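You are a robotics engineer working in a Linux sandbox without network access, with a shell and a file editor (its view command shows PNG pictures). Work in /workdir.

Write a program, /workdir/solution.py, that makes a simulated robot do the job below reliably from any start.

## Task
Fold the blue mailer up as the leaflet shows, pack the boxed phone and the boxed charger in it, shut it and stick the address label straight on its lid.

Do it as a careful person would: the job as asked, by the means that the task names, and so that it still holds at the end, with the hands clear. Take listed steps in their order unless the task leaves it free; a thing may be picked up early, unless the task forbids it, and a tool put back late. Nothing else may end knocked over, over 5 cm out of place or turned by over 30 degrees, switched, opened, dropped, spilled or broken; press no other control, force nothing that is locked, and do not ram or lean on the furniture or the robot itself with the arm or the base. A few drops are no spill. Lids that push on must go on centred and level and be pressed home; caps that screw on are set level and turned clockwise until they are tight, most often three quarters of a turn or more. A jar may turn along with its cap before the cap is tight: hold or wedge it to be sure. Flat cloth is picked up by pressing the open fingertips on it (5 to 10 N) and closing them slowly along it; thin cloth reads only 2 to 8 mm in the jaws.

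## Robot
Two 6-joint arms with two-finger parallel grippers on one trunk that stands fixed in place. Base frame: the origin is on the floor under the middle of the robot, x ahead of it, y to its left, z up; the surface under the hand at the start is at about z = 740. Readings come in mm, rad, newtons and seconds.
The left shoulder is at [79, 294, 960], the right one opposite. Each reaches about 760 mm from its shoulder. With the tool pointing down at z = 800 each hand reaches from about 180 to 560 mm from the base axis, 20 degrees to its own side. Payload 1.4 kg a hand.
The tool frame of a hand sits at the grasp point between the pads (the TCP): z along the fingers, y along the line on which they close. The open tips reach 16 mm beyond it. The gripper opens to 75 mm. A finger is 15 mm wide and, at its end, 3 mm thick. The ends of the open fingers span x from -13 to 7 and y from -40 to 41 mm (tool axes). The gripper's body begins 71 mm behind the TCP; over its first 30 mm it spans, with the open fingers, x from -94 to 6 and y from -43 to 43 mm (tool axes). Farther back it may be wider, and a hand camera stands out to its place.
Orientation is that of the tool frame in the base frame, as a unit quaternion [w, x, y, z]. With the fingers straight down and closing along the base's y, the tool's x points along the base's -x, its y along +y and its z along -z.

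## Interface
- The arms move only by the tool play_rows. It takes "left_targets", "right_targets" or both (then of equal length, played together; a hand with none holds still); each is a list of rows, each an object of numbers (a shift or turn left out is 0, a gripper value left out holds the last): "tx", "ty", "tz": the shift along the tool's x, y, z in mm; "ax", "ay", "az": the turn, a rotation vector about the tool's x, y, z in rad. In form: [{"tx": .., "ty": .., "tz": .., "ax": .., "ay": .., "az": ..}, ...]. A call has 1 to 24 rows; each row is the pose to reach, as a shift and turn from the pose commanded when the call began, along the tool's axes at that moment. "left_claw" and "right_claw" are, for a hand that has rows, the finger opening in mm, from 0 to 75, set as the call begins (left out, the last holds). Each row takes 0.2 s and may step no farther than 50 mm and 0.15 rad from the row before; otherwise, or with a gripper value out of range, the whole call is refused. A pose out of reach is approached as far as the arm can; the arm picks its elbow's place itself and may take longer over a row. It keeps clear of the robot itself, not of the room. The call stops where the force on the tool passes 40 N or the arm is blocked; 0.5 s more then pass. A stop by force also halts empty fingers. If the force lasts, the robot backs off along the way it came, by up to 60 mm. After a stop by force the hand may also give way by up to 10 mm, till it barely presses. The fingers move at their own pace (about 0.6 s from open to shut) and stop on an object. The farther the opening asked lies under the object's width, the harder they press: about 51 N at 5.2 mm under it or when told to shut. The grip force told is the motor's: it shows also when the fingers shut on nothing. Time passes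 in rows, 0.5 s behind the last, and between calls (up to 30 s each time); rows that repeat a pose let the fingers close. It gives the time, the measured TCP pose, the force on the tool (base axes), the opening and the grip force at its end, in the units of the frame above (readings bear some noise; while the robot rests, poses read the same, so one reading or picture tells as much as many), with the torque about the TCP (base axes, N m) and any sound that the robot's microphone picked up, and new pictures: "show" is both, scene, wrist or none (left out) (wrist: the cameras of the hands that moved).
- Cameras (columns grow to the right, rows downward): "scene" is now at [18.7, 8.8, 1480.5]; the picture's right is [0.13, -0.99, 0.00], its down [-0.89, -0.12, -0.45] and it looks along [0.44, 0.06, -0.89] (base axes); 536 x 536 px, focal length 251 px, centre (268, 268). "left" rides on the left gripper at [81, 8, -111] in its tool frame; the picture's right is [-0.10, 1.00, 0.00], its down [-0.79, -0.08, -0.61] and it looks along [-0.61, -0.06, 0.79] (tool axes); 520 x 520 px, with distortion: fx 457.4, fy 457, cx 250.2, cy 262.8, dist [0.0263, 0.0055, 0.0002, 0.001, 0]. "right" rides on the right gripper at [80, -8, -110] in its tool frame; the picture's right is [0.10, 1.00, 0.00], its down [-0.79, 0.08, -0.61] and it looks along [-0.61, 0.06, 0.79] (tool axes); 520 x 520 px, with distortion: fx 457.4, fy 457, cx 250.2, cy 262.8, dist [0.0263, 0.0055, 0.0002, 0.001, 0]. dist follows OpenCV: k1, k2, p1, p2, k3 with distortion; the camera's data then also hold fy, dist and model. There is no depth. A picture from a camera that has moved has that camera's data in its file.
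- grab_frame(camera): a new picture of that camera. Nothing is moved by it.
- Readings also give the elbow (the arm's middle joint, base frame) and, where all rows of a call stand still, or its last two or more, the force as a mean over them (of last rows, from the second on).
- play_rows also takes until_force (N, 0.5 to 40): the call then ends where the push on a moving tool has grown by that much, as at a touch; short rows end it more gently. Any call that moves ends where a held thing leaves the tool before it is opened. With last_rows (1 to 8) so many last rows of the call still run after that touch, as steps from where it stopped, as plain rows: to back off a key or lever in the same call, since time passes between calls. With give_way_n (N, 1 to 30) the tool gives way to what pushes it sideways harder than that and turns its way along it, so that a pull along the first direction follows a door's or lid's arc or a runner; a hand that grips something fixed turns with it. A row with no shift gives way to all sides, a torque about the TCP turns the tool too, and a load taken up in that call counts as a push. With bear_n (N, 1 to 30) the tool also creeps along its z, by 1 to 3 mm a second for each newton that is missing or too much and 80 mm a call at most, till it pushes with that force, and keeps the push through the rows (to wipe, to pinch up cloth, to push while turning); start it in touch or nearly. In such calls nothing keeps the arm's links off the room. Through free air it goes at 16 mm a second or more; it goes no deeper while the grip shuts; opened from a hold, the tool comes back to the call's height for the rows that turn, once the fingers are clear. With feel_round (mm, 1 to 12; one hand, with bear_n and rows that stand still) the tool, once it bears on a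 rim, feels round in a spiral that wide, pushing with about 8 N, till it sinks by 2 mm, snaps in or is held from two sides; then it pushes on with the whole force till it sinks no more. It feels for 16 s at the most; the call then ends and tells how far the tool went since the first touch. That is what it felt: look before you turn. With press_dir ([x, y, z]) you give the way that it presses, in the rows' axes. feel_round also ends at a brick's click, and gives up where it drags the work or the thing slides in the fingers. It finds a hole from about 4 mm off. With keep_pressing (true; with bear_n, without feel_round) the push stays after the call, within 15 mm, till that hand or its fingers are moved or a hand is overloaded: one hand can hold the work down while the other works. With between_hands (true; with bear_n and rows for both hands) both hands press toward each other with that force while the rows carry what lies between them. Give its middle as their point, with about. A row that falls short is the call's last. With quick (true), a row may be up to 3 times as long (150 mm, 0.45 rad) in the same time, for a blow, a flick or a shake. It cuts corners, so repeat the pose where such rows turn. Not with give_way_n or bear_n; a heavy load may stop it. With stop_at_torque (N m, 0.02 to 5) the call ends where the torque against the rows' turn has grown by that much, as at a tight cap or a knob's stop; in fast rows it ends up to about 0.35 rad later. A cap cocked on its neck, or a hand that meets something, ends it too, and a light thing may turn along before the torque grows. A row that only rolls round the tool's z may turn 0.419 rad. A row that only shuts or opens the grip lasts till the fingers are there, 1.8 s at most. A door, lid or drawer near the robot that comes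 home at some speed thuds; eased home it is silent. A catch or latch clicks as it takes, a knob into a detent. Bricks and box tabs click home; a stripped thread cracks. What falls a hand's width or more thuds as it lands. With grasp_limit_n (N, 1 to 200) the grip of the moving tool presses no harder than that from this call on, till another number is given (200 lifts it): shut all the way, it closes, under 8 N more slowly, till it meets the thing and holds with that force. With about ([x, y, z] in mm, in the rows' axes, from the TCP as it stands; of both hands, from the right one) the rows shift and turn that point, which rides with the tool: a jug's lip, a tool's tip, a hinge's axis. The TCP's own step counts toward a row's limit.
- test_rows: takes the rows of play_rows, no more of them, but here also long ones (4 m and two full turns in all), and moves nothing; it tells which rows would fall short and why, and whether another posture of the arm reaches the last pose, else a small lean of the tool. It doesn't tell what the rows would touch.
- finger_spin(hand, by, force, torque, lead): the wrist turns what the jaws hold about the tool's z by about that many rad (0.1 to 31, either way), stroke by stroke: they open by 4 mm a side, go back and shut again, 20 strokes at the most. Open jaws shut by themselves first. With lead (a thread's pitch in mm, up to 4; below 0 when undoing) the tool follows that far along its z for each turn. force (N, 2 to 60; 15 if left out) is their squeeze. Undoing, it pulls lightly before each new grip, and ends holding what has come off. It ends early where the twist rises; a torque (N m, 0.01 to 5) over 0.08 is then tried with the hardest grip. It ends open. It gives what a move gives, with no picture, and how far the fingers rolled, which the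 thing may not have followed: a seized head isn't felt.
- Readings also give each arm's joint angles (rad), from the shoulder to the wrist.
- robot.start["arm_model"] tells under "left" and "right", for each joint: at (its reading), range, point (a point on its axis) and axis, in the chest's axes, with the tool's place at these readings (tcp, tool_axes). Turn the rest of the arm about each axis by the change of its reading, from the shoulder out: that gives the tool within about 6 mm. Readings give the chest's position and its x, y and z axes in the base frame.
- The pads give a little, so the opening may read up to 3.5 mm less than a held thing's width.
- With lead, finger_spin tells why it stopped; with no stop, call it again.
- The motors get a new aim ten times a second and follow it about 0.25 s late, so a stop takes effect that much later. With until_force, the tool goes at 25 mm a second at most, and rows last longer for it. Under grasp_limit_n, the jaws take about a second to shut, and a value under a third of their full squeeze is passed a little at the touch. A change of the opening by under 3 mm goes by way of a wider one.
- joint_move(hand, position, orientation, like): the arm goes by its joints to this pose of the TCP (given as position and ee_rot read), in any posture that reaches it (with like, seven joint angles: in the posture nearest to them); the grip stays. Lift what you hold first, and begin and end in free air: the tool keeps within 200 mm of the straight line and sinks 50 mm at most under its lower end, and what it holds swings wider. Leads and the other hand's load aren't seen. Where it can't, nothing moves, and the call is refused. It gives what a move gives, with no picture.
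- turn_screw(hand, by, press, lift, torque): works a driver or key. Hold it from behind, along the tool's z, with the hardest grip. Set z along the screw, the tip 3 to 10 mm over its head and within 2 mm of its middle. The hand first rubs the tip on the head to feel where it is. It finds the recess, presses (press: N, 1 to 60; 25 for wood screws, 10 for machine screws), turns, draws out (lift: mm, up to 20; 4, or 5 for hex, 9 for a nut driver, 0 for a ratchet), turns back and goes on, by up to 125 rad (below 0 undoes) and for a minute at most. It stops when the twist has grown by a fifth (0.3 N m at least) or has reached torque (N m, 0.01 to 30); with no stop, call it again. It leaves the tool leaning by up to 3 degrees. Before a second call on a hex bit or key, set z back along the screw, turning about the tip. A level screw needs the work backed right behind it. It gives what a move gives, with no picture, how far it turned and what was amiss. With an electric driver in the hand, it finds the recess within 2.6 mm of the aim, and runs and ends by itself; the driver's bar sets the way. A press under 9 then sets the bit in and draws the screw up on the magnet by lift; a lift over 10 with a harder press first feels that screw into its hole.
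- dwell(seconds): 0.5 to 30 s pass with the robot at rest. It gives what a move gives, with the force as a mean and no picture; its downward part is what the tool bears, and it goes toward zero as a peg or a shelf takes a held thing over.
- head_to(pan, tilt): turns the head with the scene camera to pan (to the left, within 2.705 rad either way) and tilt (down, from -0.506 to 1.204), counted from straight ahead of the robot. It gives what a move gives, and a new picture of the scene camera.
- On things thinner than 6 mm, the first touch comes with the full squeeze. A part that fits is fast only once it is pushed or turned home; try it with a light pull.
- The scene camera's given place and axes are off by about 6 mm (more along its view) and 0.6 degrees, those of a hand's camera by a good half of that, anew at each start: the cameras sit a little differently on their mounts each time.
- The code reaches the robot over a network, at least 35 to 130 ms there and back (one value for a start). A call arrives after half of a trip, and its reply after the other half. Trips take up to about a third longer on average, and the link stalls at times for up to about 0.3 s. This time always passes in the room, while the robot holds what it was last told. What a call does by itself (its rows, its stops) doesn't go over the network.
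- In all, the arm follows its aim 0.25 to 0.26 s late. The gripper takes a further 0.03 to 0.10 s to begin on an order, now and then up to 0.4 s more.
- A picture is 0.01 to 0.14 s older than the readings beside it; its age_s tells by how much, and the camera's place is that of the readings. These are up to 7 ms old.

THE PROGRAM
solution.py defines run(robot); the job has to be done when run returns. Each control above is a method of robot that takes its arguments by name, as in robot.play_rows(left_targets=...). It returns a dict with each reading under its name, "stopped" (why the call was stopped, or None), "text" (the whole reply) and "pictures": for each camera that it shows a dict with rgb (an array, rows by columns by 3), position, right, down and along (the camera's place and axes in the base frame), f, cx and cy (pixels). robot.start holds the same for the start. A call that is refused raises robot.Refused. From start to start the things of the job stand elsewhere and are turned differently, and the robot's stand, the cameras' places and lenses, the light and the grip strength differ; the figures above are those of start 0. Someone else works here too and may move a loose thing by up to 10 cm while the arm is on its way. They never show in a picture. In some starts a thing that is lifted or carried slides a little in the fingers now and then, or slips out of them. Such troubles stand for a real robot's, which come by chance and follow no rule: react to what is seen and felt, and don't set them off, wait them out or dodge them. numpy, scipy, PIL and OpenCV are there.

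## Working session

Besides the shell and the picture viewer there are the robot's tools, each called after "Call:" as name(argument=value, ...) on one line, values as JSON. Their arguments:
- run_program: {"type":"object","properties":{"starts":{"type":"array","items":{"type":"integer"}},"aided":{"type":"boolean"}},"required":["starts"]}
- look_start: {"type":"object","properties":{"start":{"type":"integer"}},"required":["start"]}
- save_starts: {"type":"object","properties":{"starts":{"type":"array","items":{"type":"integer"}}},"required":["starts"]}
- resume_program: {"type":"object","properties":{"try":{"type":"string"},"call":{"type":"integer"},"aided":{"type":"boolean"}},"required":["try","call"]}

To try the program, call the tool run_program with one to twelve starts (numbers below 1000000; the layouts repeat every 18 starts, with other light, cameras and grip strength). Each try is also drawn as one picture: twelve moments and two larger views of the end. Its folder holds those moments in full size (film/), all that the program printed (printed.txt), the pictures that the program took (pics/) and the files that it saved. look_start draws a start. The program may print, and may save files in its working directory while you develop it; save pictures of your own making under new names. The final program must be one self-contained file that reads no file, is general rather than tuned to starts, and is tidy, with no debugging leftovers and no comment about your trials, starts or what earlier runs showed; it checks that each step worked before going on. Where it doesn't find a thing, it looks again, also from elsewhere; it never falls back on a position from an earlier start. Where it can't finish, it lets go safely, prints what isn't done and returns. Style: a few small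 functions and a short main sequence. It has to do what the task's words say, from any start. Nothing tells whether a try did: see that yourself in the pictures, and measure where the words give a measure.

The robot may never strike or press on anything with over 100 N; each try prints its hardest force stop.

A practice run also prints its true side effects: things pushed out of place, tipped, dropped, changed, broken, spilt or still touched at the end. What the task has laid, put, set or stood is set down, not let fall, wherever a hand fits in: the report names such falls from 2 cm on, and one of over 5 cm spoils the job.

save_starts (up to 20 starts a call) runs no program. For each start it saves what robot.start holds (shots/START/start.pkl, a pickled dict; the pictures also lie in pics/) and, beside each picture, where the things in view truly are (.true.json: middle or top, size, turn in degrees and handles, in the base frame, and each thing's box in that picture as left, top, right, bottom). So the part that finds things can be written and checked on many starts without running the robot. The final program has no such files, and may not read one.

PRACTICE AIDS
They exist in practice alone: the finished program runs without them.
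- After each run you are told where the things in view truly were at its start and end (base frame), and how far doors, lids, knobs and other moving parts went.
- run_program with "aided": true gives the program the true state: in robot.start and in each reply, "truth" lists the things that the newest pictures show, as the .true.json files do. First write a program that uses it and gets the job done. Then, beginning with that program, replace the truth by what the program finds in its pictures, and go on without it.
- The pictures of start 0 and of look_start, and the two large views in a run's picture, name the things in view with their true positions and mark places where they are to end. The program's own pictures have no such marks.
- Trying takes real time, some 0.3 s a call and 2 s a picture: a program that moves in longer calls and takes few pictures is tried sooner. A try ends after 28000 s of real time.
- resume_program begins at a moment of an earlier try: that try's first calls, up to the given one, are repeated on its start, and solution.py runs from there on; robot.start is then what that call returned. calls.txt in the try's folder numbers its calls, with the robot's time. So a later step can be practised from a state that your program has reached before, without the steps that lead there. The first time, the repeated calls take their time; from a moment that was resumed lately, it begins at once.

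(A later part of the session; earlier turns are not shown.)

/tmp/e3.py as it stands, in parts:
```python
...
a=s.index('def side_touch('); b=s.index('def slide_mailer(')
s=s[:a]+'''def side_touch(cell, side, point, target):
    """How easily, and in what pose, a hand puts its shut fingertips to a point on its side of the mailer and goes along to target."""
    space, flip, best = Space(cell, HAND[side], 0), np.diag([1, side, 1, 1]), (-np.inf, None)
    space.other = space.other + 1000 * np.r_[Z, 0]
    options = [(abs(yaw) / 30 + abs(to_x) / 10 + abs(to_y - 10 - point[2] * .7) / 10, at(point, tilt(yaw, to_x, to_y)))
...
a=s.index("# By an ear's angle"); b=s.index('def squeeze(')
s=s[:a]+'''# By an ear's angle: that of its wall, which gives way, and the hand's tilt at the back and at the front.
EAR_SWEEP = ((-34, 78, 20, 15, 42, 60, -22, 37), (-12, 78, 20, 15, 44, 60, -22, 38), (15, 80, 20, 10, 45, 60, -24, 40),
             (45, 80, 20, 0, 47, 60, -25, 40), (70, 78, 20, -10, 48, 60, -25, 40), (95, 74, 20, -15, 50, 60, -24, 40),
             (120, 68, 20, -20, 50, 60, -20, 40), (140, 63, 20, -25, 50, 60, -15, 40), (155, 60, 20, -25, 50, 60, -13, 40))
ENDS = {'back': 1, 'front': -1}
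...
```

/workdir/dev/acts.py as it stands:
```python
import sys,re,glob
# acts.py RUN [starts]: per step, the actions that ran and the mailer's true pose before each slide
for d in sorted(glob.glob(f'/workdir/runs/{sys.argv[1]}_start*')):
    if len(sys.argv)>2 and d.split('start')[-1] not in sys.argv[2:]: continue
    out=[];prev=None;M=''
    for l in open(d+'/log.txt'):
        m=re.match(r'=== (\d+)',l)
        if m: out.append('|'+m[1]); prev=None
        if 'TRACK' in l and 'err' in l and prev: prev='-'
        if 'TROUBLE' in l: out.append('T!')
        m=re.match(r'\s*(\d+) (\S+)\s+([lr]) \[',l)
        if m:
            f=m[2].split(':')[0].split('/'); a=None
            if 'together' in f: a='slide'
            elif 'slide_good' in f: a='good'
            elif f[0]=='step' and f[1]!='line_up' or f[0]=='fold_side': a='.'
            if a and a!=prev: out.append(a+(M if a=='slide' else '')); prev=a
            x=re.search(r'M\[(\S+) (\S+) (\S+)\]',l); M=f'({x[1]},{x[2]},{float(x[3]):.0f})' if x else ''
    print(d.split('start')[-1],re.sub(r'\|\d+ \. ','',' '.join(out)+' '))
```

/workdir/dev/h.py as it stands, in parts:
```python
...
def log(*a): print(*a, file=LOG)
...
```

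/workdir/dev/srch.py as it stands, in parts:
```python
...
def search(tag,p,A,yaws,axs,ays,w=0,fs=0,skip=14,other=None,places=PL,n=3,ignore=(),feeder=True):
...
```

```bash
cd /workdir; python3 dev/sides.py 098; python3 dev/sides2.py 098; python3 dev/acts.py 098; cat dev/h.py
```

```text
72 l@401 S: 0/0/3 0/14/41 0/0/16 R: 0/0/16 0/0/17 54/3/20 90/8/26 B: 91/17/35 91/30/37 91/43/37 91/56/36 90/75/35 85/81/38 85/80/43 88/75/79 F: 88/80/74 89/80/82 Z: 89/82/83 90/69/111 CLICK
72 r@470 S: 0/15/40 0/0/16 R: 0/0/16 52/4/20 53/4/19 90/7/21 B: 91/16/32 91/31/35 91/46/35 91/59/34 91/77/32 86/82/38 86/82/43 89/84/76 F: 89/86/68 89/89/71 Z: 89/90/74 90/70/111 CLICK
73 l@372 S: 0/14/36 0/0/13 R: 0/0/13 0/0/15 54/3/20 90/7/24 B: 91/15/36 91/31/38 91/44/38 91/57/37 90/72/35 85/81/38 86/76/54 F: 89/96/54 89/96/65 Z: 89/94/68 90/70/110 CLICK
73 r@429 S: 0/14/32 0/0/11 R: 0/0/11 51/6/18 51/6/17 90/8/18 B: 91/17/28 91/28/31 91/40/31 91/51/31 91/59/30 91/77/28 89/91/32 89/92/40 89/93/60 F: 89/93/60 89/92/67 Z: 89/92/71 90/70/110 CLICK
75 l@396 S: 0/14/26 0/0/7 R: 0/0/7 0/0/6 22/9/83 11/9/103 57/8/94 B: 57/11/106 54/12/106 53/12/106 47/13/107 36/7/99 44/9/111 33/7/102 43/8/112 43/9/112 44/9/112 43/9/112 TROUBLE F: 51/8/112 R: 22/0/64 49/0/64 50/0/64 70/5/89 B: 76/6/100 79/8/108 84/6/110 85/6/110 85/6/111 85/6/112 85/6/113 F: 86/2/119 87/-5/129 Z: 89/-6/142 90/3/144
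75 l@549 F: 90/33/83 89/41/114 89/43/118 Z: 90/45/121 90/58/121
75 l@624 F: 90/33/84 91/33/83 86/36/104 90/42/113 Z: 89/43/118 90/57/121
76 l@392 S: 0/0/3 0/13/45 0/0/19 R: 0/0/19 54/3/23 52/2/23 90/10/28 B: 91/19/35 91/32/35 91/46/34 91/62/33 91/66/40 86/74/44 88/76/59 F: 88/80/68 89/79/83 Z: 89/79/87 90/69/111 CLICK
76 r@463 S: 0/15/33 0/0/12 R: 0/0/12 0/0/11 50/4/22 52/4/22 90/8/24 B: 90/18/36 90/31/37 90/40/37 90/52/36 90/73/33 90/84/33 90/88/40 90/90/46 F: 90/90/63 90/90/71 Z: 89/90/74 90/69/111 CLICK
78 l@388 S: 0/12/38 0/0/15 R: 0/0/15 0/0/17 54/3/20 55/2/19 90/7/24 B: 92/15/34 92/29/36 92/41/36 92/58/35 87/78/35 88/87/50 F: 89/92/56 89/91/69 Z: 89/90/74 90/70/110 CLICK
78 r@447 S: 0/15/30 0/0/9 R: 0/0/9 0/0/8 44/8/33 46/7/30 90/7/29 B: 92/15/41 92/24/46 92/36/46 92/51/44 92/66/42 84/70/53 88/66/93 F: 89/69/92 89/68/95 Z: 89/68/100 90/68/112 CLICK
80 l@441 S: 0/14/38 0/0/14 R: 0/0/14 53/3/23 52/3/23 90/7/27 B: 91/14/38 91/24/41 91/35/41 91/64/40 88/89/46 F: 89/93/55 89/93/66 Z: 89/93/70 90/69/111 CLICK
80 r@504 S: 0/-2/3 0/0/3 0/14/37 0/0/14 R: 0/0/14 50/3/21 51/3/20 90/3/20 B: 92/12/29 92/26/35 92/40/35 92/54/32 91/75/31 91/88/30 91/88/32 91/89/38 90/90/58 F: 89/90/65 89/90/70 Z: 89/90/73 90/69/111 CLICK
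81 l@430 S: 0/0/3 0/12/36 0/0/14 R: 0/0/14 55/3/23 55/2/22 91/11/34 B: 92/27/40 92/48/39 92/67/38 84/73/45 85/62/71 F: 88/78/71 89/83/79 Z: 89/70/96 90/68/112 CLICK
81 r@513 S: 0/14/35 0/0/13 R: 0/0/13 53/3/19 51/5/22 90/6/19 B: 92/14/28 92/30/30 92/47/29 92/67/27 92/81/27 92/80/28 86/80/39 88/78/81 F: 88/81/77 89/82/81 Z: 89/83/84 90/68/112 CLICK
83 l@431 S: 0/0/4 0/-2/3 0/14/56 0/0/26 R: 0/0/26 0/0/27 52/4/32 53/2/28 90/8/37 B: 92/14/50 92/27/53 92/42/54 88/58/53 83/63/58 85/51/82 F: 88/64/87 90/64/98 Z: 89/64/102 90/66/114
83 l@526 F: 90/38/72 88/52/105 89/54/108 Z: 89/55/111 90/60/120
83 l@593 F: 89/41/72 86/41/72 89/57/106 89/58/105 Z: 90/59/111 90/62/118
83 l@661 F: 90/42/72 88/42/73 89/57/105 89/58/105 Z: 89/59/109 90/61/119
86 l@468 S: 0/14/34 0/0/12 R: 0/0/12 0/0/10 52/3/27 52/2/25 90/7/31 B: 91/15/44 92/30/45 92/46/45 90/66/43 83/72/48 84/65/62 85/62/70 F: 88/80/72 89/82/80 Z: 89/84/81 90/69/111 CLICK
86 r@524 S: 0/15/33 0/2/12 R: 0/2/12 0/0/12 51/6/21 52/6/20 90/10/22 B: 92/19/31 92/36/32 92/61/30 92/82/29 86/78/47 89/86/73 F: 89/91/68 89/91/72 Z: 89/86/80 90/68/112 CLICK
89 l@424 S: 0/14/29 0/0/9 R: 0/0/9 0/0/8 9/0/29 B: 9/0/29 F: 9/0/29 Z: 9/0/29
89 l@459 R: 9/0/29 0/4/44 40/9/62 33/9/87 81/7/71 B: 88/8/82 79/10/109 83/10/109 84/10/110 84/9/111 84/9/112 84/8/114 F: 90/9/138 90/32/131 Z: 90/37/128 90/58/122
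89 l@541 F: 91/35/74 87/42/104 90/48/112 Z: 89/48/114 90/58/121
89 l@616 F: 90/35/74 87/36/81 88/46/108 89/48/114 Z: 90/48/116 90/58/121
098 72 ears 89/90 F [86, 86, 86, 85, 85, 85] B [84, 84, 84, 84, 84, 84] lt max 81 click 8
098 73 ears 90/90 F [85, 85, 85, 85, 85] B [86, 86, 86, 86, 85] lt max 81 click 4
098 75 ears 90/90 F [85, 85, 85, 85, 85, 85, 85, 85, 85, 85, 85, 85, 85, 85, 85, 85] B [85, 85, 85, 85, 85, 85, 85, 85, 85, 85, 85, 86, 90, 90, 90, 91] lt max 13 click None
098 76 ears 87/91 F [88, 88, 88, 87, 87] B [80, 80, 80, 80, 80] lt max 76 click 8
098 78 ears 90/90 F [83, 83, 83, 83, 83] B [84, 84, 84, 84, 84] lt max 87 click 4
098 80 ears 90/90 F [84, 84, 84, 83, 84] B [86, 86, 86, 85, 85] lt max 89 click 8
098 81 ears 90/90 F [84, 84, 84, 84, 84] B [83, 83, 83, 83, 83] lt max 73 click 8
098 83 ears 88/90 F [83, 83, 82, 82, 82] B [84, 84, 84, 83, 83] lt max 63 click None
098 86 ears 90/90 F [85, 85, 84, 84, 84] B [85, 85, 85, 84, 84] lt max 72 click 8
098 89 ears 91/89 F [84, 84, 84, 84] B [84, 84, 84, 84] lt max 0 click None
72 . . slide(402,33,12) . |17 |18 
73 |0 good good good slide(463,248,-8) . |17 |18 slide(366,64,-0) 
75 |0 good slide(367,50,-6) . . . |1 slide(341,0,3) . T! . . . T! 
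76 |0 good good slide(440,-14,-15) . . |3 . |17 |18 slide(382,20,2) 
78 |0 good slide(364,65,33) . . |3 slide(335,60,0) . |17 |18 
80 |0 good good slide(426,96,13) . . . |2 good slide(392,27,-2) . |3 |12 slide(362,30,4) . |17 |18 
81 |0 good good slide(317,37,-30) slide(327,-17,-1) . . . . |10 slide(361,-16,-2) . |17 |18 
83 |0 good slide(371,120,-27) slide(358,38,-1) . . . |3 slide(359,35,3) . . . . T! 
86 |0 good good slide(403,11,-21) . . . slide(387,10,-9) . |17 |18 
87 T! T! T! 
88 |0 good good slide(413,56,36) slide(397,-18,2) . . slide(292,-28,15) . . . T! 
89 |0 good good slide(362,111,-16) . slide(357,40,-1) . . . . . T! 
# ---- dev harness (options set above: UNTIL, RESUME, TRUTH, ...)
import sys, os, pickle, time, traceback, copy
np.set_printoptions(precision=1, suppress=True, linewidth=250)
OPT = lambda k, d=None: globals().get(k, d)
LOG = open('log.txt', 'w', buffering=1)
def log(*a): print(*a, file=LOG)
AB = {'front wall':'F','back wall':'B','lid':'Lid','tuck flap':'Tk','left front ear':'lfe','right front ear':'rfe','left back ear':'lbe','right back ear':'rbe','left outer wall':'lo','left wall top':'lt','left inner wall':'li','right outer wall':'ro','right wall top':'rt','right inner wall':'ri','left lid wing':'lw','right lid wing':'rw'}
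KEY = {'front wall':'front','back wall':'back','lid':'lid','tuck flap':'tuck',**{f'{h} {a}':(b,s) for h,s in SIDE.items() for a,b in (('front ear','front ear'),('back ear','back ear'),('outer wall','outer'),('wall top','top'),('inner wall','inner'),('lid wing','wing'))}}
SHORT = {KEY[k]: v for k, v in AB.items()}
def show(A): return ' '.join(f'{SHORT[k]}={v:.0f}' for k, v in A.items() if abs(v) > 1.5)
class Spy:
    def __init__(s, robot):
        s.r, s.n, s.start, s.Refused, s.T, s.fresh, s.cell, s.clock = robot, 0, robot.start, robot.Refused, {}, {}, None, 0
        s.note(robot.start)
    def note(s, r):
        s.fresh = {t['name']: t for t in r.get('truth', [])}
        for n, t in s.fresh.items():
            if not n.startswith('blue') and n in s.T:
                a, b = (np.array(x.get('centre', x.get('top', NIL))) for x in (t, s.T[n]))
                if np.abs(a - b).max() > 8 and not (s.cell and max(a.width for a in s.cell.arms.values() if a.grip > 15 or a is s.cell.arms['left']) and any(a.grip > 15 and a.width > 30 for a in s.cell.arms.values())): log('   MOVED', s.n, n, b, '->', a, t.get('yaw'))
        s.T.update(s.fresh); s.clock = r.get('clock', s.clock)
    def __getattr__(s, name):
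        def f(**kw):
            try: r = getattr(s.r, name)(**kw)
            except s.Refused as e: s.n += 1; log('   REFUSED', s.n, name, e); raise
            s.n += 1; s.note(r); s.last = r
            extra = [l for l in r['text'].split('\n') if not l.startswith(('left_', 'right_', 'chest', 'head', 'clock', 'taken', 'stops so')) and 'joints allow' not in l]
            if extra: log('   !', s.n, extra)
            return r
        return f
    def angles(s): return {KEY[n[12:]]: t['now'] for n, t in s.T.items() if n[12:] in KEY and n.startswith('blue')}
    def pose(s):
        m = s.T.get('blue mailer')
        if not m: return None
        P, Q = [(0, 0)], [m['centre'][:2]]
        for n, p in (('front wall', (-51.6, 0)), ('back wall', (51.6, 0)), ('left outer wall', (0, 93.2)), ('right outer wall', (0, -93.2))):
            if 'blue mailer ' + n in s.fresh: P.append(p); Q.append(s.fresh['blue mailer ' + n]['pivot'][:2])
        P, Q = np.array(P, float), np.array(Q, float); a = m['yaw'] + 90; H = (P - P.mean(0)).T @ (Q - Q.mean(0))
        if len(P) > 3: a = np.degrees(np.arctan2(H[0, 1] - H[1, 0], H[0, 0] + H[1, 1]))
        return on_table(*(Q.mean(0) - turn(Z, a)[:2, :2] @ P.mean(0)), a)
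    def state(s):
        M = s.pose()
        return '' if M is None else f"M[{M[0,3]:.0f} {M[1,3]:.0f} {heading(M):.1f}]" + (f" t{s.T['blue mailer']['tilt']:.0f}" if s.T['blue mailer']['tilt'] > .5 else '') + ' ' + show(s.angles())
def caller():
    names = [f.name + ':' + str(f.lineno) for f in traceback.extract_stack() if f.name not in ('move', 'play', 'go', 'logged', '_move', 'caller', '<lambda>', 'traced') and f.filename == __file__]
    return '/'.join(n.split(':')[0] for n in names[-2:-1]) + '/' + names[-1]
_move = Rig.move
def logged(cell, paths, **kw):
    try: _move(cell, paths, **kw)
    finally:
      for hand in paths:
        a = cell.arms[hand]; dump('servo.pkl', (cell.robot.n, hand, caller(), a.goal_q, a.q, ik(hand, a.aim), a.way, a.wrench, kw, cell.robot.last[hand + '_contact_force']))
        M = inv(cell.mailer.pose); p, g = apply(M @ a.pose, 16 * Z), apply(M @ a.goal, 16 * Z)
        log(f'{cell.robot.n:3d} {caller():28s} {hand[0]} {p} e{p-g} w{a.width:.0f} g{a.grip:.0f} r{np.linalg.norm(cell.robot.last[hand+"_contact_force"]):.0f} |', cell.robot.state())
        if OPT('FILM') and any(k in caller() for k in FILM): cell.robot.grab_frame(camera='scene'); cell.robot.grab_frame(camera=hand)
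Rig.move = logged
def dump(name, data):
    with open(name, 'ab') as f: pickle.dump(data, f)
def bare(view):
    v = copy.copy(view); v.__dict__ = {k: x for k, x in view.__dict__.items() if k in ('name', 'picture', 'given', 'mount', 'q', 'way', 'camera', 'tint')}
    return v.__dict__
def pose_err(P, M): return f'[{P[0,3]-M[0,3]:.1f} {P[1,3]-M[1,3]:.1f} {heading(P)-heading(M):.1f}]'
_track = track
def track(cell, views, doubt=()):
    t = time.process_time(); rob = cell.robot; pose, A = _track(cell, views, doubt); TA, TM = rob.angles(), rob.pose()
    dump('looks.pkl', dict(n=rob.n, views=[bare(v) for v in views], pose=cell.mailer.pose, angles=dict(cell.angles), doubt=list(doubt), TA=TA, TM=TM, T=rob.T, held=cell.held, arms={h: a.shape for h, a in cell.arms.items()}))
    if TM is None: log(f'{rob.n:3d}   TRACK', pose[:2, 3], f'{heading(pose):.1f}', show(A)); return pose, A
    log(f'{rob.n:3d}   TRACK {[v.name[0] for v in views]} err', pose_err(pose, TM), ' '.join(f'{SHORT[k]}:{A[k]:.0f}/{v:.0f}' for k, v in TA.items() if abs(A[k] - v) > 3 or k in doubt), f'({time.process_time()-t:.1f}s)')
    if OPT('TRUTH'):
        A = {**A, **TA}
        if gap(pose, TM) @ [1, 100] > 9 or TRUTH > 1: pose = TM
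    return pose, A
_calibrate = calibrate
def calibrate(cell, views):
    t = time.process_time(); dump('cal.pkl', dict(views=[bare(v) for v in views], pose=cell.mailer.pose, TM=cell.robot.pose(), start=cell.robot.start))
    r = _calibrate(cell, views); TM = cell.robot.pose()
    log('    CAL', r, TM is not None and pose_err(cell.mailer.pose, TM), f'({time.process_time()-t:.1f}s)'); return r
def keep(cell, k, what):
    rob = cell.robot; cell.robot = None
    dump('states.pkl', dict(k=k, what=what, n=rob.n, cell=pickle.dumps(cell.__dict__ | dict(arms={h: a.__dict__ for h, a in cell.arms.items()}, mailer=cell.mailer.__dict__, label=cell.label.__dict__, goods=[g.__dict__ for g in cell.goods])), T=rob.T, start=rob.start if k == 0 or OPT('RESUME') else None))
    cell.robot = rob
def records(path):
    with open(path, 'rb') as f:
        while f.peek(1): yield pickle.load(f)
def restore(rob):
    global RESUME
    if isinstance(RESUME, dict): RESUME = RESUME[int(os.getcwd().split('start')[-1].split('_')[0])]
    all_ = list(records(f'/workdir/runs/{RESUME[0]}/states.pkl')); st = [s for s in all_ if s['n'] == RESUME[1]][-1]
    rob.start, rob.n, rob.T = all_[0]['start'], st['n'], st['T']; cell = Cell(rob); d = pickle.loads(st['cell'])
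    for h, a in d.pop('arms').items(): cell.arms[h].__dict__.update(a)
    for t, x in zip([cell.mailer, cell.label, *cell.goods], [d.pop('mailer'), d.pop('label'), *d.pop('goods')]): t.__dict__.update(x)
    cell.__dict__.update(d, robot=rob); return cell, st['k']
class Enough(Exception): pass
def _init(s, *a):
    Exception.__init__(s, *a); log('   TROUBLE', *a)
Trouble.__init__ = _init
_find_thing = find_thing
def find_thing(view, thing, *a):
    pose, score = _find_thing(view, thing, *a); log('      find', view.name, thing.name, pose[:3, 3], f'{heading(pose):.0f} score {score:.2f}'); return pose, score
def run(robot):
    rob = Spy(robot); t0 = time.time(); what = 'prepare'
    cell, first = restore(rob) if OPT('RESUME') else (Cell(rob), -1)
    rob.cell = cell
    try:
        if first < 0: prepare(cell)
        if OPT('experiment'): keep(cell, max(first, 0), 'exp'); log('=== exp', rob.n); experiment(cell); raise Enough
        for k, (what, *task) in enumerate(job(cell)):
            if k < first: continue
            keep(cell, k, what); log(f'=== {k} {what} (call {rob.n}, clock {rob.clock:.0f}, real {time.time()-t0:.0f}, cpu {time.process_time():.0f})', rob.state())
            if k == OPT('UNTIL'): raise Enough
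            step(cell, *task, **({'tries': TRIES} if OPT('TRIES') else {}))
        what = 'END'
    except Enough: pass
    except Exception as e:
        log(traceback.format_exc()); what += ' FAILED ' + repr(e)
        with suppress(Exception): let_go(cell)
    keep(cell, 99, 'stop'); log('=== stop', what, rob.state(), [t for n, t in rob.T.items() if 'label' in n]); print(what, rob.n, rob.state())
```

```bash
cd /workdir; cat dev/sl.sh; for s in "75 396 425" "89 424 452" "83 431 470" "73 372 400"; do set -- $s; echo "--- $1"; bash dev/sl.sh 098 $1 $2 $3 'F|B|lfe|lbe|lo|lt|li' | cut -c1-170; done
```

```text
#!/bin/bash
# sl.sh RUN START FROM_CALL TO_CALL 'angles regex' [drop regex]: compact log of a call range, with only some angles
awk -v a=$3 -v b=$4 '($1+0>=a && $1+0<=b) || ($1=="!" && $2+0>=a && $2+0<=b)' /workdir/runs/$1_start$2/log.txt | grep -v "${6:-/travel:\|/press:\|/lift:}" | python3 -c "
import sys,re
for l in sys.stdin:
    l=re.sub(r' +',' ',l.strip()).replace('[ ','[').replace(' ]',']').replace('step/','')
    l=re.sub(r' (\w+)=-?\d+',lambda m:m.group(0) if re.fullmatch('$5',m.group(1)) else '',l)
    l=re.sub(r'(-?\d+)\.(\d?)(?=[ \]])',lambda m:str(round(float(m.group(0)))),l)
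    print(l[:170])"
--- 75
396 fold_side/start_side:1279 l [-30 220 4] e[-2 -1 -4] w30 g0 r5 | M[350 -4 1] F=85 lfe=90 B=85 lbe=90
397 fold_side/start_side:1280 l [-29 206 5] e[-2 -3 2] w31 g5 r15 | M[350 -4 1] F=85 lfe=90 B=85 lbe=90
398 fold_side/start_side:1281 l [-29 192 45] e[-2 8 -7] w30 g4 r9 | M[350 -5 1] F=85 lfe=90 lt=14 li=26 B=85 lbe=90
399 fold_side/start_side:1283 l [-27 205 57] e[3 1 -4] w30 g0 r3 | M[350 -5 1] F=85 lfe=90 li=7 B=85 lbe=90
402 fold_side/raise_side:1307 l [-20 234 2] e[-4 -1 -2] w0 g39 r3 | M[350 -5 1] F=85 lfe=90 li=7 B=85 lbe=90
403 fold_side/raise_side:1308 l [-15 227 2] e[1 2 -2] w0 g38 r12 | M[350 -5 1] F=85 lfe=90 li=6 B=85 lbe=90
405 fold_side/raise_side:1309 l [-15 141 78] e[1 1 -4] w0 g39 r3 | M[350 -5 1] F=85 lfe=90 lo=22 lt=9 li=83 B=85 lbe=90
407 fold_side/raise_side:1311 l [-15 159 48] e[1 1 -6] w40 g1 r4 | M[350 -5 1] F=85 lfe=90 lo=11 lt=9 li=103 B=85 lbe=90
408 fold_side/raise_side:1312 l [-14 103 76] e[2 -9 0] w40 g0 r6 | M[350 -5 1] F=85 lfe=90 lo=57 lt=8 li=94 B=85 lbe=90
409 fold_side/bend_top:1330 l [-15 101 73] e[1 -3 0] w40 g1 r15 | M[350 -5 1] F=85 lfe=90 lo=57 lt=11 li=106 B=85 lbe=91
410 fold_side/bend_top:1330 l [-15 104 70] e[1 3 0] w40 g1 r15 | M[350 -5 1] F=85 lfe=83 lo=54 lt=12 li=106 B=85 lbe=90
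411 fold_side/bend_top:1330 l [-15 104 70] e[1 3 0] w40 g1 r14 | M[350 -5 1] F=85 lfe=83 lo=54 lt=12 li=106 B=85 lbe=90
412 fold_side/bend_top:1330 l [-15 104 70] e[1 3 0] w40 g1 r19 | M[350 -5 1] F=85 lfe=83 lo=53 lt=12 li=106 B=85 lbe=90
413 fold_side/bend_top:1330 l [-16 104 70] e[0 3 0] w40 g3 r22 | M[350 -5 1] F=85 lfe=83 lo=53 lt=12 li=106 B=85 lbe=90
414 fold_side/bend_top:1330 l [-15 104 69] e[1 4 0] w40 g2 r21 | M[350 -5 1] F=85 lfe=83 lo=53 lt=12 li=106 B=85 lbe=90
415 fold_side/bend_top:1330 l [-15 110 65] e[1 9 -4] w41 g3 r19 | M[350 -5 1] F=86 lfe=82 lo=47 lt=13 li=107 B=85 lbe=90
417 fold_side/bend_top:1328 l [-17 128 76] e[-1 1 0] w40 g0 r6 | M[350 -5 1] F=85 lfe=80 lo=36 lt=7 li=99 B=85 lbe=90
418 fold_side/bend_top:1330 l [-19 110 65] e[-3 8 -6] w40 g2 r13 | M[350 -5 1] F=85 lfe=81 lo=44 lt=9 li=111 B=85 lbe=90
420 fold_side/bend_top:1328 l [-18 129 75] e[-2 2 -1] w40 g0 r4 | M[350 -5 1] F=85 lfe=81 lo=33 lt=7 li=102 B=85 lbe=90
421 fold_side/bend_top:1330 l [-19 108 65] e[-3 7 -6] w40 g2 r15 | M[350 -5 1] F=85 lfe=84 lo=43 lt=8 li=112 B=85 lbe=90
422 fold_side/bend_top:1330 l [-19 108 65] e[-3 8 -4] w40 g2 r14 | M[350 -5 1] F=85 lfe=84 lo=43 lt=8 li=112 B=85 lbe=90
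423 fold_side/bend_top:1330 l [-19 108 64] e[-3 8 -4] w40 g1 r17 | M[350 -5 1] F=85 lfe=84 lo=43 lt=9 li=112 B=85 lbe=90
424 fold_side/bend_top:1330 l [-19 108 64] e[-3 8 -4] w40 g1 r19 | M[350 -5 1] F=85 lfe=85 lo=44 lt=9 li=112 B=85 lbe=90
425 fold_side/bend_top:1330 l [-19 108 64] e[-3 9 -4] w40 g1 r25 | M[350 -5 1] F=85 lfe=86 lo=44 lt=9 li=112 B=85 lbe=90
--- 89
424 fold_side/start_side:1279 l [-28 220 5] e[-1 0 -3] w30 g0 r3 | M[382 34 -5] lfe=91 F=84 lbe=89 B=84
425 fold_side/start_side:1280 l [-26 206 4] e[1 -3 2] w31 g6 r14 | M[382 33 -5] lfe=91 F=84 lbe=89 B=84
426 fold_side/start_side:1281 l [-26 191 46] e[1 7 -6] w30 g4 r10 | M[382 33 -4] lfe=91 F=84 lt=14 lbe=89 B=84 li=29
427 fold_side/start_side:1283 l [-26 204 55] e[0 1 -7] w30 g0 r5 | M[382 33 -4] lfe=91 F=84 lbe=89 B=84 li=9
430 fold_side/raise_side:1307 l [-21 234 2] e[-5 -1 -2] w0 g40 r4 | M[382 33 -4] lfe=91 F=84 lbe=89 B=84 li=9
431 fold_side/raise_side:1308 l [-19 225 2] e[-3 0 -2] w0 g40 r9 | M[382 33 -4] lfe=91 F=84 lbe=89 B=84 li=8
433 fold_side/raise_side:1309 l [-18 138 74] e[-2 -2 -8] w0 g40 r5 | M[382 33 -4] lo=9 lfe=91 F=84 lbe=89 B=84 li=29
435 fold_side/raise_side:1311 l [-19 157 51] e[-3 -1 -3] w40 g0 r5 | M[382 33 -4] lo=9 lfe=91 F=84 lbe=89 B=84 li=29
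436 fold_side/raise_side:1312 l [-16 98 78] e[0 -14 2] w40 g0 r3 | M[382 33 -4] lo=9 lfe=91 F=84 lbe=89 B=84 li=29
437 fold_side/bend_top:1330 l [-28 88 60] e[-12 -14 -11] w40 g0 r2 | M[382 33 -4] lo=9 lfe=91 F=84 lbe=89 B=84 li=29
438 fold_side/bend_top:1330 l [-41 101 34] e[-25 5 -24] w40 g0 r4 | M[382 34 -4] lo=9 lfe=90 F=84 lbe=89 B=84 li=29
439 fold_side:1348 l [-28 89 18] e[-12 1 -12] w40 g0 r5 | M[382 34 -4] lo=9 lfe=88 F=84 lbe=89 B=84 li=29
440 fold_side:1349 l [-22 80 19] e[-2 -4 -7] w24 g0 r5 | M[382 34 -5] lo=9 lfe=90 F=83 lbe=89 B=84 li=29
441 fold_side/seat_wall:1358 l [-29 86 15] e[0 -4 -6] w22 g0 r3 | M[382 34 -5] lo=9 lfe=91 F=83 lbe=89 B=83 li=29
442 fold_side/seat_wall:1359 l [-26 86 32] e[3 -4 2] w8 g0 r3 | M[382 34 -5] lo=9 lfe=95 F=81 lbe=89 B=83 li=29
443 fold_side/seat_wall:1373 l [-25 83 32] e[1 -4 0] w22 g0 r4 | M[382 34 -5] lo=9 lfe=91 F=81 lbe=89 B=83 li=29
444 fold_side/seat_wall:1374 l [-37 85 76] e[0 -5 -2] w22 g0 r4 | M[382 34 -5] lo=9 lfe=91 F=81 lbe=89 B=83 li=29
449 TRACK ['s', 'l'] err [2 -1 0] lo:8/9 F:81/81 rbe:93/89 B:82/83 li:20/29 (1.2s)
451 fold_side/right_wall:1260 l [50 120 118] e[-4 -2 -4] w0 g40 r5 | M[382 34 -4] lo=9 lfe=91 F=81 lbe=89 B=90 li=29
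452 fold_side/right_wall:1261 l [72 160 136] e[0 -2 -1] w0 g40 r4 | M[382 34 -4] lo=9 lfe=91 F=81 lbe=89 B=84 li=29
--- 83
431 fold_side/start_side:1279 l [-28 221 8] e[-1 1 -1] w30 g0 r5 | M[376 33 -1] lfe=88 F=83 lbe=90 B=84
432 fold_side/start_side:1280 l [-27 207 3] e[0 -1 1] w31 g5 r11 | M[376 33 -1] lfe=88 F=83 lbe=90 B=84
433 fold_side/start_side:1281 l [-28 163 49] e[-1 -21 -3] w30 g0 r2 | M[376 33 -1] lfe=88 F=83 li=4 lbe=90 B=84
434 fold_side/start_side:1283 l [-27 175 66] e[1 0 1] w30 g0 r3 | M[376 33 -1] lfe=88 F=83 li=4 lbe=90 B=84
437 fold_side/start_side:1279 l [-28 222 6] e[-2 1 -2] w30 g0 r4 | M[376 33 -1] lfe=88 F=83 li=4 lbe=90 B=84
438 fold_side/start_side:1280 l [-29 207 4] e[-2 -2 1] w31 g5 r12 | M[376 33 -1] lfe=88 F=83 lt=-2 li=3 lbe=90 B=84
439 fold_side/start_side:1281 l [-27 170 52] e[0 -14 -1] w30 g1 r4 | M[376 33 -1] lfe=88 F=83 lt=14 li=56 lbe=90 B=84
440 fold_side/start_side:1283 l [-27 184 67] e[0 2 0] w30 g0 r6 | M[376 33 -1] lfe=88 F=83 li=26 lbe=90 B=84
444 fold_side/raise_side:1307 l [-15 235 4] e[1 0 0] w0 g44 r4 | M[376 33 -1] lfe=88 F=83 li=26 lbe=90 B=84
445 fold_side/raise_side:1308 l [-15 222 7] e[1 -2 3] w0 g43 r6 | M[376 33 -1] lfe=88 F=83 li=27 lbe=90 B=84
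447 fold_side/raise_side:1309 l [-18 144 78] e[-2 4 -4] w0 g43 r2 | M[376 33 -1] lfe=88 F=83 lo=52 lt=4 li=32 lbe=90 B=84
449 fold_side/raise_side:1311 l [-15 160 53] e[1 2 -1] w40 g0 r5 | M[376 33 -1] lfe=88 F=83 lo=53 lt=2 li=28 lbe=90 B=84
450 fold_side/raise_side:1312 l [-14 107 78] e[2 -5 2] w40 g0 r6 | M[376 33 -1] lfe=90 F=82 lo=90 lt=8 li=37 lbe=90 B=84
451 fold_side/bend_top:1330 l [-15 100 75] e[1 -7 0] w40 g0 r7 | M[376 33 -1] lfe=104 F=82 lo=92 lt=14 li=50 lbe=107 B=83
452 fold_side/bend_top:1330 l [-15 97 70] e[1 -4 0] w40 g0 r9 | M[376 33 -1] lfe=104 F=82 lo=92 lt=27 li=53 lbe=107 B=83
453 fold_side/bend_top:1330 l [-16 96 66] e[0 -3 -1] w40 g0 r8 | M[376 33 -1] lfe=104 F=82 lo=92 lt=42 li=54 lbe=107 B=83
454 fold_side/bend_top:1330 l [-16 95 60] e[0 -2 -3] w40 g0 r6 | M[376 33 -1] lfe=92 F=82 lo=88 lt=58 li=53 lbe=93 B=83
455 fold_side/bend_top:1330 l [-17 96 54] e[-1 -1 -4] w40 g1 r7 | M[376 33 -1] lfe=88 F=82 lo=83 lt=63 li=58 lbe=90 B=83
456 fold_side/bend_top:1330 l [-17 97 49] e[-1 -1 -3] w40 g2 r7 | M[376 33 -1] lfe=88 F=82 lo=85 lt=51 li=82 lbe=89 B=83
457 fold_side:1348 l [-20 86 27] e[-4 -2 -3] w40 g1 r6 | M[376 33 -1] lfe=89 F=83 lo=88 lt=64 li=87 lbe=89 B=83
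458 fold_side:1349 l [-20 85 25] e[0 1 -1] w24 g1 r4 | M[376 33 -1] lfe=89 F=83 lo=90 lt=64 li=98 lbe=89 B=83
459 fold_side/seat_wall:1358 l [-22 87 23] e[8 -3 2] w22 g1 r6 | M[376 33 -1] lfe=89 F=83 lo=89 lt=64 li=102 lbe=89 B=83
460 fold_side/seat_wall:1359 l [-22 92 25] e[7 2 -5] w9 g20 r10 | M[376 33 -1] lfe=90 F=82 lo=90 lt=66 li=114 lbe=90 B=83
461 fold_side/seat_wall:1365 l [-22 90 27] e[7 0 -3] w14 g1 r6 | M[376 33 -1] lfe=89 F=82 lo=90 lt=61 li=112 lbe=89 B=83
462 fold_side/seat_wall:1366 l [-22 92 27] e[6 2 -3] w8 g37 r1 | M[376 33 -1] lfe=90 F=82 lo=90 lt=63 li=117 lbe=90 B=83
463 fold_side/seat_wall:1369 l [-23 92 27] e[6 2 -3] w8 g37 r1 | M[376 33 -1] lfe=90 F=82 lo=90 lt=63 li=117 lbe=90 B=83
464 fold_side/seat_wall:1369 l [-23 91 29] e[6 1 -1] w8 g48 r6 | M[376 33 -1] lfe=90 F=82 lo=90 lt=61 li=119 lbe=90 B=83
465 fold_side/seat_wall:1365 l [-23 89 30] e[6 -1 0] w14 g1 r1 | M[376 33 -1] lfe=90 F=82 lo=90 lt=57 li=114 lbe=90 B=83
466 fold_side/seat_wall:1366 l [-23 92 30] e[6 2 0] w8 g36 r1 | M[376 33 -1] lfe=90 F=82 lo=90 lt=60 li=120 lbe=90 B=83
467 fold_side/seat_wall:1369 l [-24 92 30] e[6 2 0] w8 g36 r1 | M[376 33 -1] lfe=90 F=82 lo=90 lt=60 li=120 lbe=90 B=83
468 fold_side/seat_wall:1369 l [-24 91 32] e[5 1 2] w9 g9 r2 | M[376 33 -1] lfe=90 F=82 lo=90 lt=58 li=121 lbe=90 B=83
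469 fold_side/seat_wall:1371 l [-23 95 3] e[6 5 -21] w9 g9 r13 | M[376 33 -1] lfe=90 F=82 lo=90 lt=67 li=113 lbe=90 B=82
470 fold_side/seat_wall:1372 l [-22 94 5] e[1 -1 1] w9 g9 r4 | M[376 33 -1] lfe=90 F=82 lo=90 lt=67 li=113 lbe=90 B=82
--- 73
372 fold_side/start_side:1279 l [-26 222 9] e[1 1 0] w30 g0 r3 | M[368 61 -2] F=85 lfe=90 B=86 lbe=90
373 fold_side/start_side:1280 l [-25 206 4] e[2 -3 2] w31 g5 r12 | M[368 61 -1] F=85 lfe=90 B=86 lbe=90
374 fold_side/start_side:1281 l [-25 186 52] e[2 2 0] w30 g2 r6 | M[368 61 -1] F=85 lfe=90 lt=14 li=36 B=86 lbe=90
375 fold_side/start_side:1283 l [-24 201 68] e[1 3 1] w30 g0 r5 | M[368 61 -1] F=85 lfe=90 li=13 B=86 lbe=90
378 fold_side/raise_side:1307 l [-16 235 2] e[0 0 -2] w0 g42 r3 | M[368 61 -1] F=85 lfe=90 li=13 B=86 lbe=90
379 fold_side/raise_side:1308 l [-16 225 6] e[0 0 2] w0 g41 r6 | M[368 61 -1] F=85 lfe=90 li=15 B=86 lbe=90
381 fold_side/raise_side:1309 l [-16 143 78] e[0 3 -4] w0 g42 r2 | M[368 61 -1] F=85 lfe=90 lo=54 lt=3 li=20 B=86 lbe=90
383 fold_side/raise_side:1311 l [-16 159 54] e[0 1 0] w40 g0 r7 | M[368 61 -1] F=85 lfe=90 lo=54 lt=3 li=20 B=86 lbe=90
384 fold_side/raise_side:1312 l [-14 108 80] e[2 -4 4] w40 g0 r3 | M[368 61 -1] F=85 lfe=90 lo=90 lt=7 li=24 B=86 lbe=90
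385 fold_side/bend_top:1330 l [-14 101 77] e[2 -7 2] w40 g0 r8 | M[368 61 -1] F=85 lfe=95 lo=91 lt=15 li=36 B=86 lbe=96
386 fold_side/bend_top:1330 l [-14 97 72] e[2 -5 0] w40 g0 r7 | M[368 61 -1] F=85 lfe=95 lo=91 lt=31 li=38 B=86 lbe=96
387 fold_side/bend_top:1330 l [-15 96 68] e[1 -4 0] w40 g0 r7 | M[368 61 -1] F=85 lfe=95 lo=91 lt=44 li=38 B=85 lbe=96
388 fold_side/bend_top:1330 l [-15 95 64] e[1 -3 -1] w40 g1 r8 | M[368 61 -1] F=85 lfe=94 lo=91 lt=57 li=37 B=85 lbe=96
389 fold_side/bend_top:1330 l [-15 95 60] e[1 -2 -2] w40 g1 r6 | M[368 61 -1] F=85 lfe=92 lo=90 lt=72 li=35 B=85 lbe=93
390 fold_side/bend_top:1330 l [-17 95 54] e[-1 -2 -3] w40 g1 r8 | M[368 61 -1] F=85 lfe=88 lo=85 lt=81 li=38 B=85 lbe=89
391 fold_side/bend_top:1330 l [-17 96 51] e[-1 -1 -2] w40 g2 r8 | M[368 61 -1] F=85 lfe=89 lo=86 lt=76 li=54 B=85 lbe=89
392 fold_side:1348 l [-19 84 27] e[-3 -4 -3] w40 g1 r3 | M[368 61 -1] F=85 lfe=89 lo=89 lt=96 li=54 B=85 lbe=89
393 fold_side:1349 l [-19 84 26] e[1 0 0] w24 g2 r6 | M[368 61 -1] F=85 lfe=89 lo=89 lt=96 li=65 B=85 lbe=89
394 fold_side/seat_wall:1358 l [-20 84 25] e[10 -6 4] w22 g5 r5 | M[368 61 -1] F=85 lfe=89 lo=89 lt=94 li=68 B=85 lbe=89
395 fold_side/seat_wall:1359 l [-20 89 27] e[9 -1 -3] w9 g32 r10 | M[368 61 -1] F=85 lfe=90 lo=90 lt=70 li=110 B=83 lbe=90
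396 fold_side/seat_wall:1365 l [-23 90 32] e[6 0 2] w14 g0 r3 | M[368 61 -1] F=85 lfe=90 lo=90 lt=70 li=109 B=83 lbe=90
397 fold_side/seat_wall:1366 l [-23 89 32] e[6 -1 2] w9 g18 r1 | M[368 61 -1] F=85 lfe=90 lo=90 lt=70 li=110 B=83 lbe=90
! 398 ['heard: click']
398 fold_side/seat_wall:1371 l [-24 92 24] e[5 2 0] w9 g20 r30 | M[368 61 -1] F=85 lfe=89 lo=90 lt=89 li=92 B=83 lbe=89
399 fold_side/seat_wall:1372 l [-22 90 28] e[2 -2 4] w9 g19 r9 | M[368 61 -2] F=85 lfe=89 lo=90 lt=89 li=91 B=83 lbe=89
400 fold_side/seat_wall:1373 l [-21 90 29] e[1 0 1] w22 g0 r2 | M[368 61 -2] F=85 lfe=89 lo=90 lt=88 li=92 B=83 lbe=89
```

```bash
cd /workdir; cat > dev/ss.py <<'E'
import re,sys,glob,numpy as np
def nums(s): return np.array([float(x) for x in s.split()])
rows=[]
for run in sys.argv[1:]:
  for f in sorted(glob.glob(f'/workdir/runs/{run}_start*/log.txt')):
    L=[l for l in open(f) if re.search(r'/(start_side|raise_side):',l) and '/travel' not in l]
    for i,l in enumerate(L):
        if 'start_side' in l and i+4<len(L) and 'start_side' in L[i+1] and 'raise_side' in L[i+2]:
            def P(l):
                m=re.search(r' ([lr]) \[([^\]]*)\] e\[([^\]]*)\]',l); s=m.group(1); p=nums(m.group(2)); p[1]=abs(p[1])
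                g=lambda k:int((re.search(r' '+s+k+r'=(-?\d+)',l) or [0,0])[1])
                return s,p,(g('o'),g('t'),g('i'))
            s,p0,_=P(L[i-1]); s,p,a=P(l); _,_,r=P(L[i+1]); _,q,b=P(L[i+3]); _,_,c=P(L[i+4])
            d=p-p0; e=np.array([0,223.3,1.5])+d
            rows.append((a[2],f.split('/')[3],s,p0[1:].round(),p[1:].round(),'ang %.0f r %.0f'%(np.degrees(np.arctan2(e[2],e[1]-160)),np.hypot(e[2],e[1]-160)),a,r[2],q[1:].round(),b[2],c))
for r in sorted(rows,key=lambda r:r[0]): print(*r[1:])
E
python3 dev/ss.py 096 098
```

```text
098_start75 l [206.   5.] [192.  45.] ang 40 r 65 (0, 14, 26) 7 [227.   2.] 6 (22, 9, 83)
098_start89 l [206.   4.] [191.  46.] ang 42 r 65 (0, 14, 29) 9 [225.   2.] 8 (9, 0, 29)
096_start55 r [204.   5.] [188.  49.] ang 44 r 65 (0, 15, 30) 10 [225.   4.] 9 (50, 3, 25)
098_start78 r [204.   5.] [188.  49.] ang 44 r 66 (0, 15, 30) 9 [224.   4.] 8 (44, 8, 33)
098_start73 r [200.   6.] [183.  51.] ang 45 r 65 (0, 14, 32) 11 [221.   4.] 11 (51, 6, 18)
098_start76 r [203.   3.] [184.  49.] ang 47 r 65 (0, 15, 33) 12 [223.   4.] 11 (50, 4, 22)
098_start86 r [205.   3.] [186.  47.] ang 46 r 64 (0, 15, 33) 12 [225.   5.] 12 (51, 6, 21)
098_start86 l [207.   3.] [187.  50.] ang 48 r 65 (0, 14, 34) 12 [226.   4.] 10 (52, 3, 27)
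098_start81 r [205.   3.] [186.  46.] ang 46 r 63 (0, 14, 35) 13 [226.   3.] 13 (53, 3, 19)
096_start61 l [206.   4.] [185.  52.] ang 49 r 65 (0, 14, 36) 13 [225.   5.] 13 (53, 3, 22)
098_start73 l [206.   4.] [186.  52.] ang 49 r 65 (0, 14, 36) 13 [225.   6.] 15 (54, 3, 20)
098_start81 l [207.   5.] [188.  48.] ang 45 r 62 (0, 12, 36) 14 [227.   3.] 14 (55, 3, 23)
098_start80 r [200.   4.] [179.  48.] ang 47 r 62 (0, 14, 37) 14 [220.   7.] 14 (50, 3, 21)
096_start60 l [207.   3.] [186.  52.] ang 50 r 66 (0, 14, 38) 14 [227.   5.] 14 (53, 3, 23)
096_start63 l [207.   5.] [186.  53.] ang 49 r 65 (0, 13, 38) 14 [227.   4.] 14 (54, 3, 21)
098_start78 l [206.   5.] [186.  52.] ang 49 r 65 (0, 12, 38) 15 [226.   6.] 17 (54, 3, 20)
098_start80 l [206.   2.] [184.  52.] ang 51 r 66 (0, 14, 38) 14 [226.   4.] 14 (53, 3, 23)
096_start56 r [204.   4.] [181.  50.] ang 50 r 63 (0, 15, 39) 15 [224.   6.] 13 (51, 3, 21)
096_start59 l [203.   4.] [181.  54.] ang 51 r 66 (0, 13, 39) 15 [222.   6.] 15 (53, 3, 22)
096_start66 r [202.   4.] [179.  51.] ang 51 r 63 (0, 15, 39) 16 [222.   4.] 16 (52, 5, 20)
096_start64 l [203.   4.] [181.  50.] ang 49 r 63 (0, 13, 40) 16 [222.   4.] 16 (53, 3, 20)
098_start72 r [204.   4.] [180.  51.] ang 51 r 63 (0, 15, 40) 16 [222.   5.] 16 (52, 4, 20)
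098_start72 l [206.   4.] [182.  51.] ang 51 r 62 (0, 14, 41) 16 [224.   4.] 17 (54, 3, 20)
096_start66 l [207.   4.] [183.  51.] ang 51 r 63 (0, 12, 42) 17 [225.   5.] 19 (54, 3, 21)
096_start67 r [204.   4.] [180.  51.] ang 51 r 63 (0, 14, 42) 17 [224.   5.] 16 (52, 3, 22)
096_start55 l [207.   5.] [182.  53.] ang 52 r 63 (0, 13, 44) 18 [227.   4.] 17 (54, 3, 23)
096_start67 l [205.   3.] [180.  50.] ang 52 r 62 (0, 13, 44) 18 [223.   7.] 19 (52, 3, 22)
098_start76 l [206.   4.] [179.  48.] ang 51 r 58 (0, 13, 45) 19 [224.   4.] 19 (54, 3, 23)
096_start56 l [205.   4.] [172.  51.] ang 58 r 58 (2, 14, 49) 22 [222.   7.] 23 (52, 3, 27)
098_start83 l [207.   4.] [170.  52.] ang 62 r 56 (0, 14, 56) 26 [222.   7.] 27 (52, 4, 32)
```

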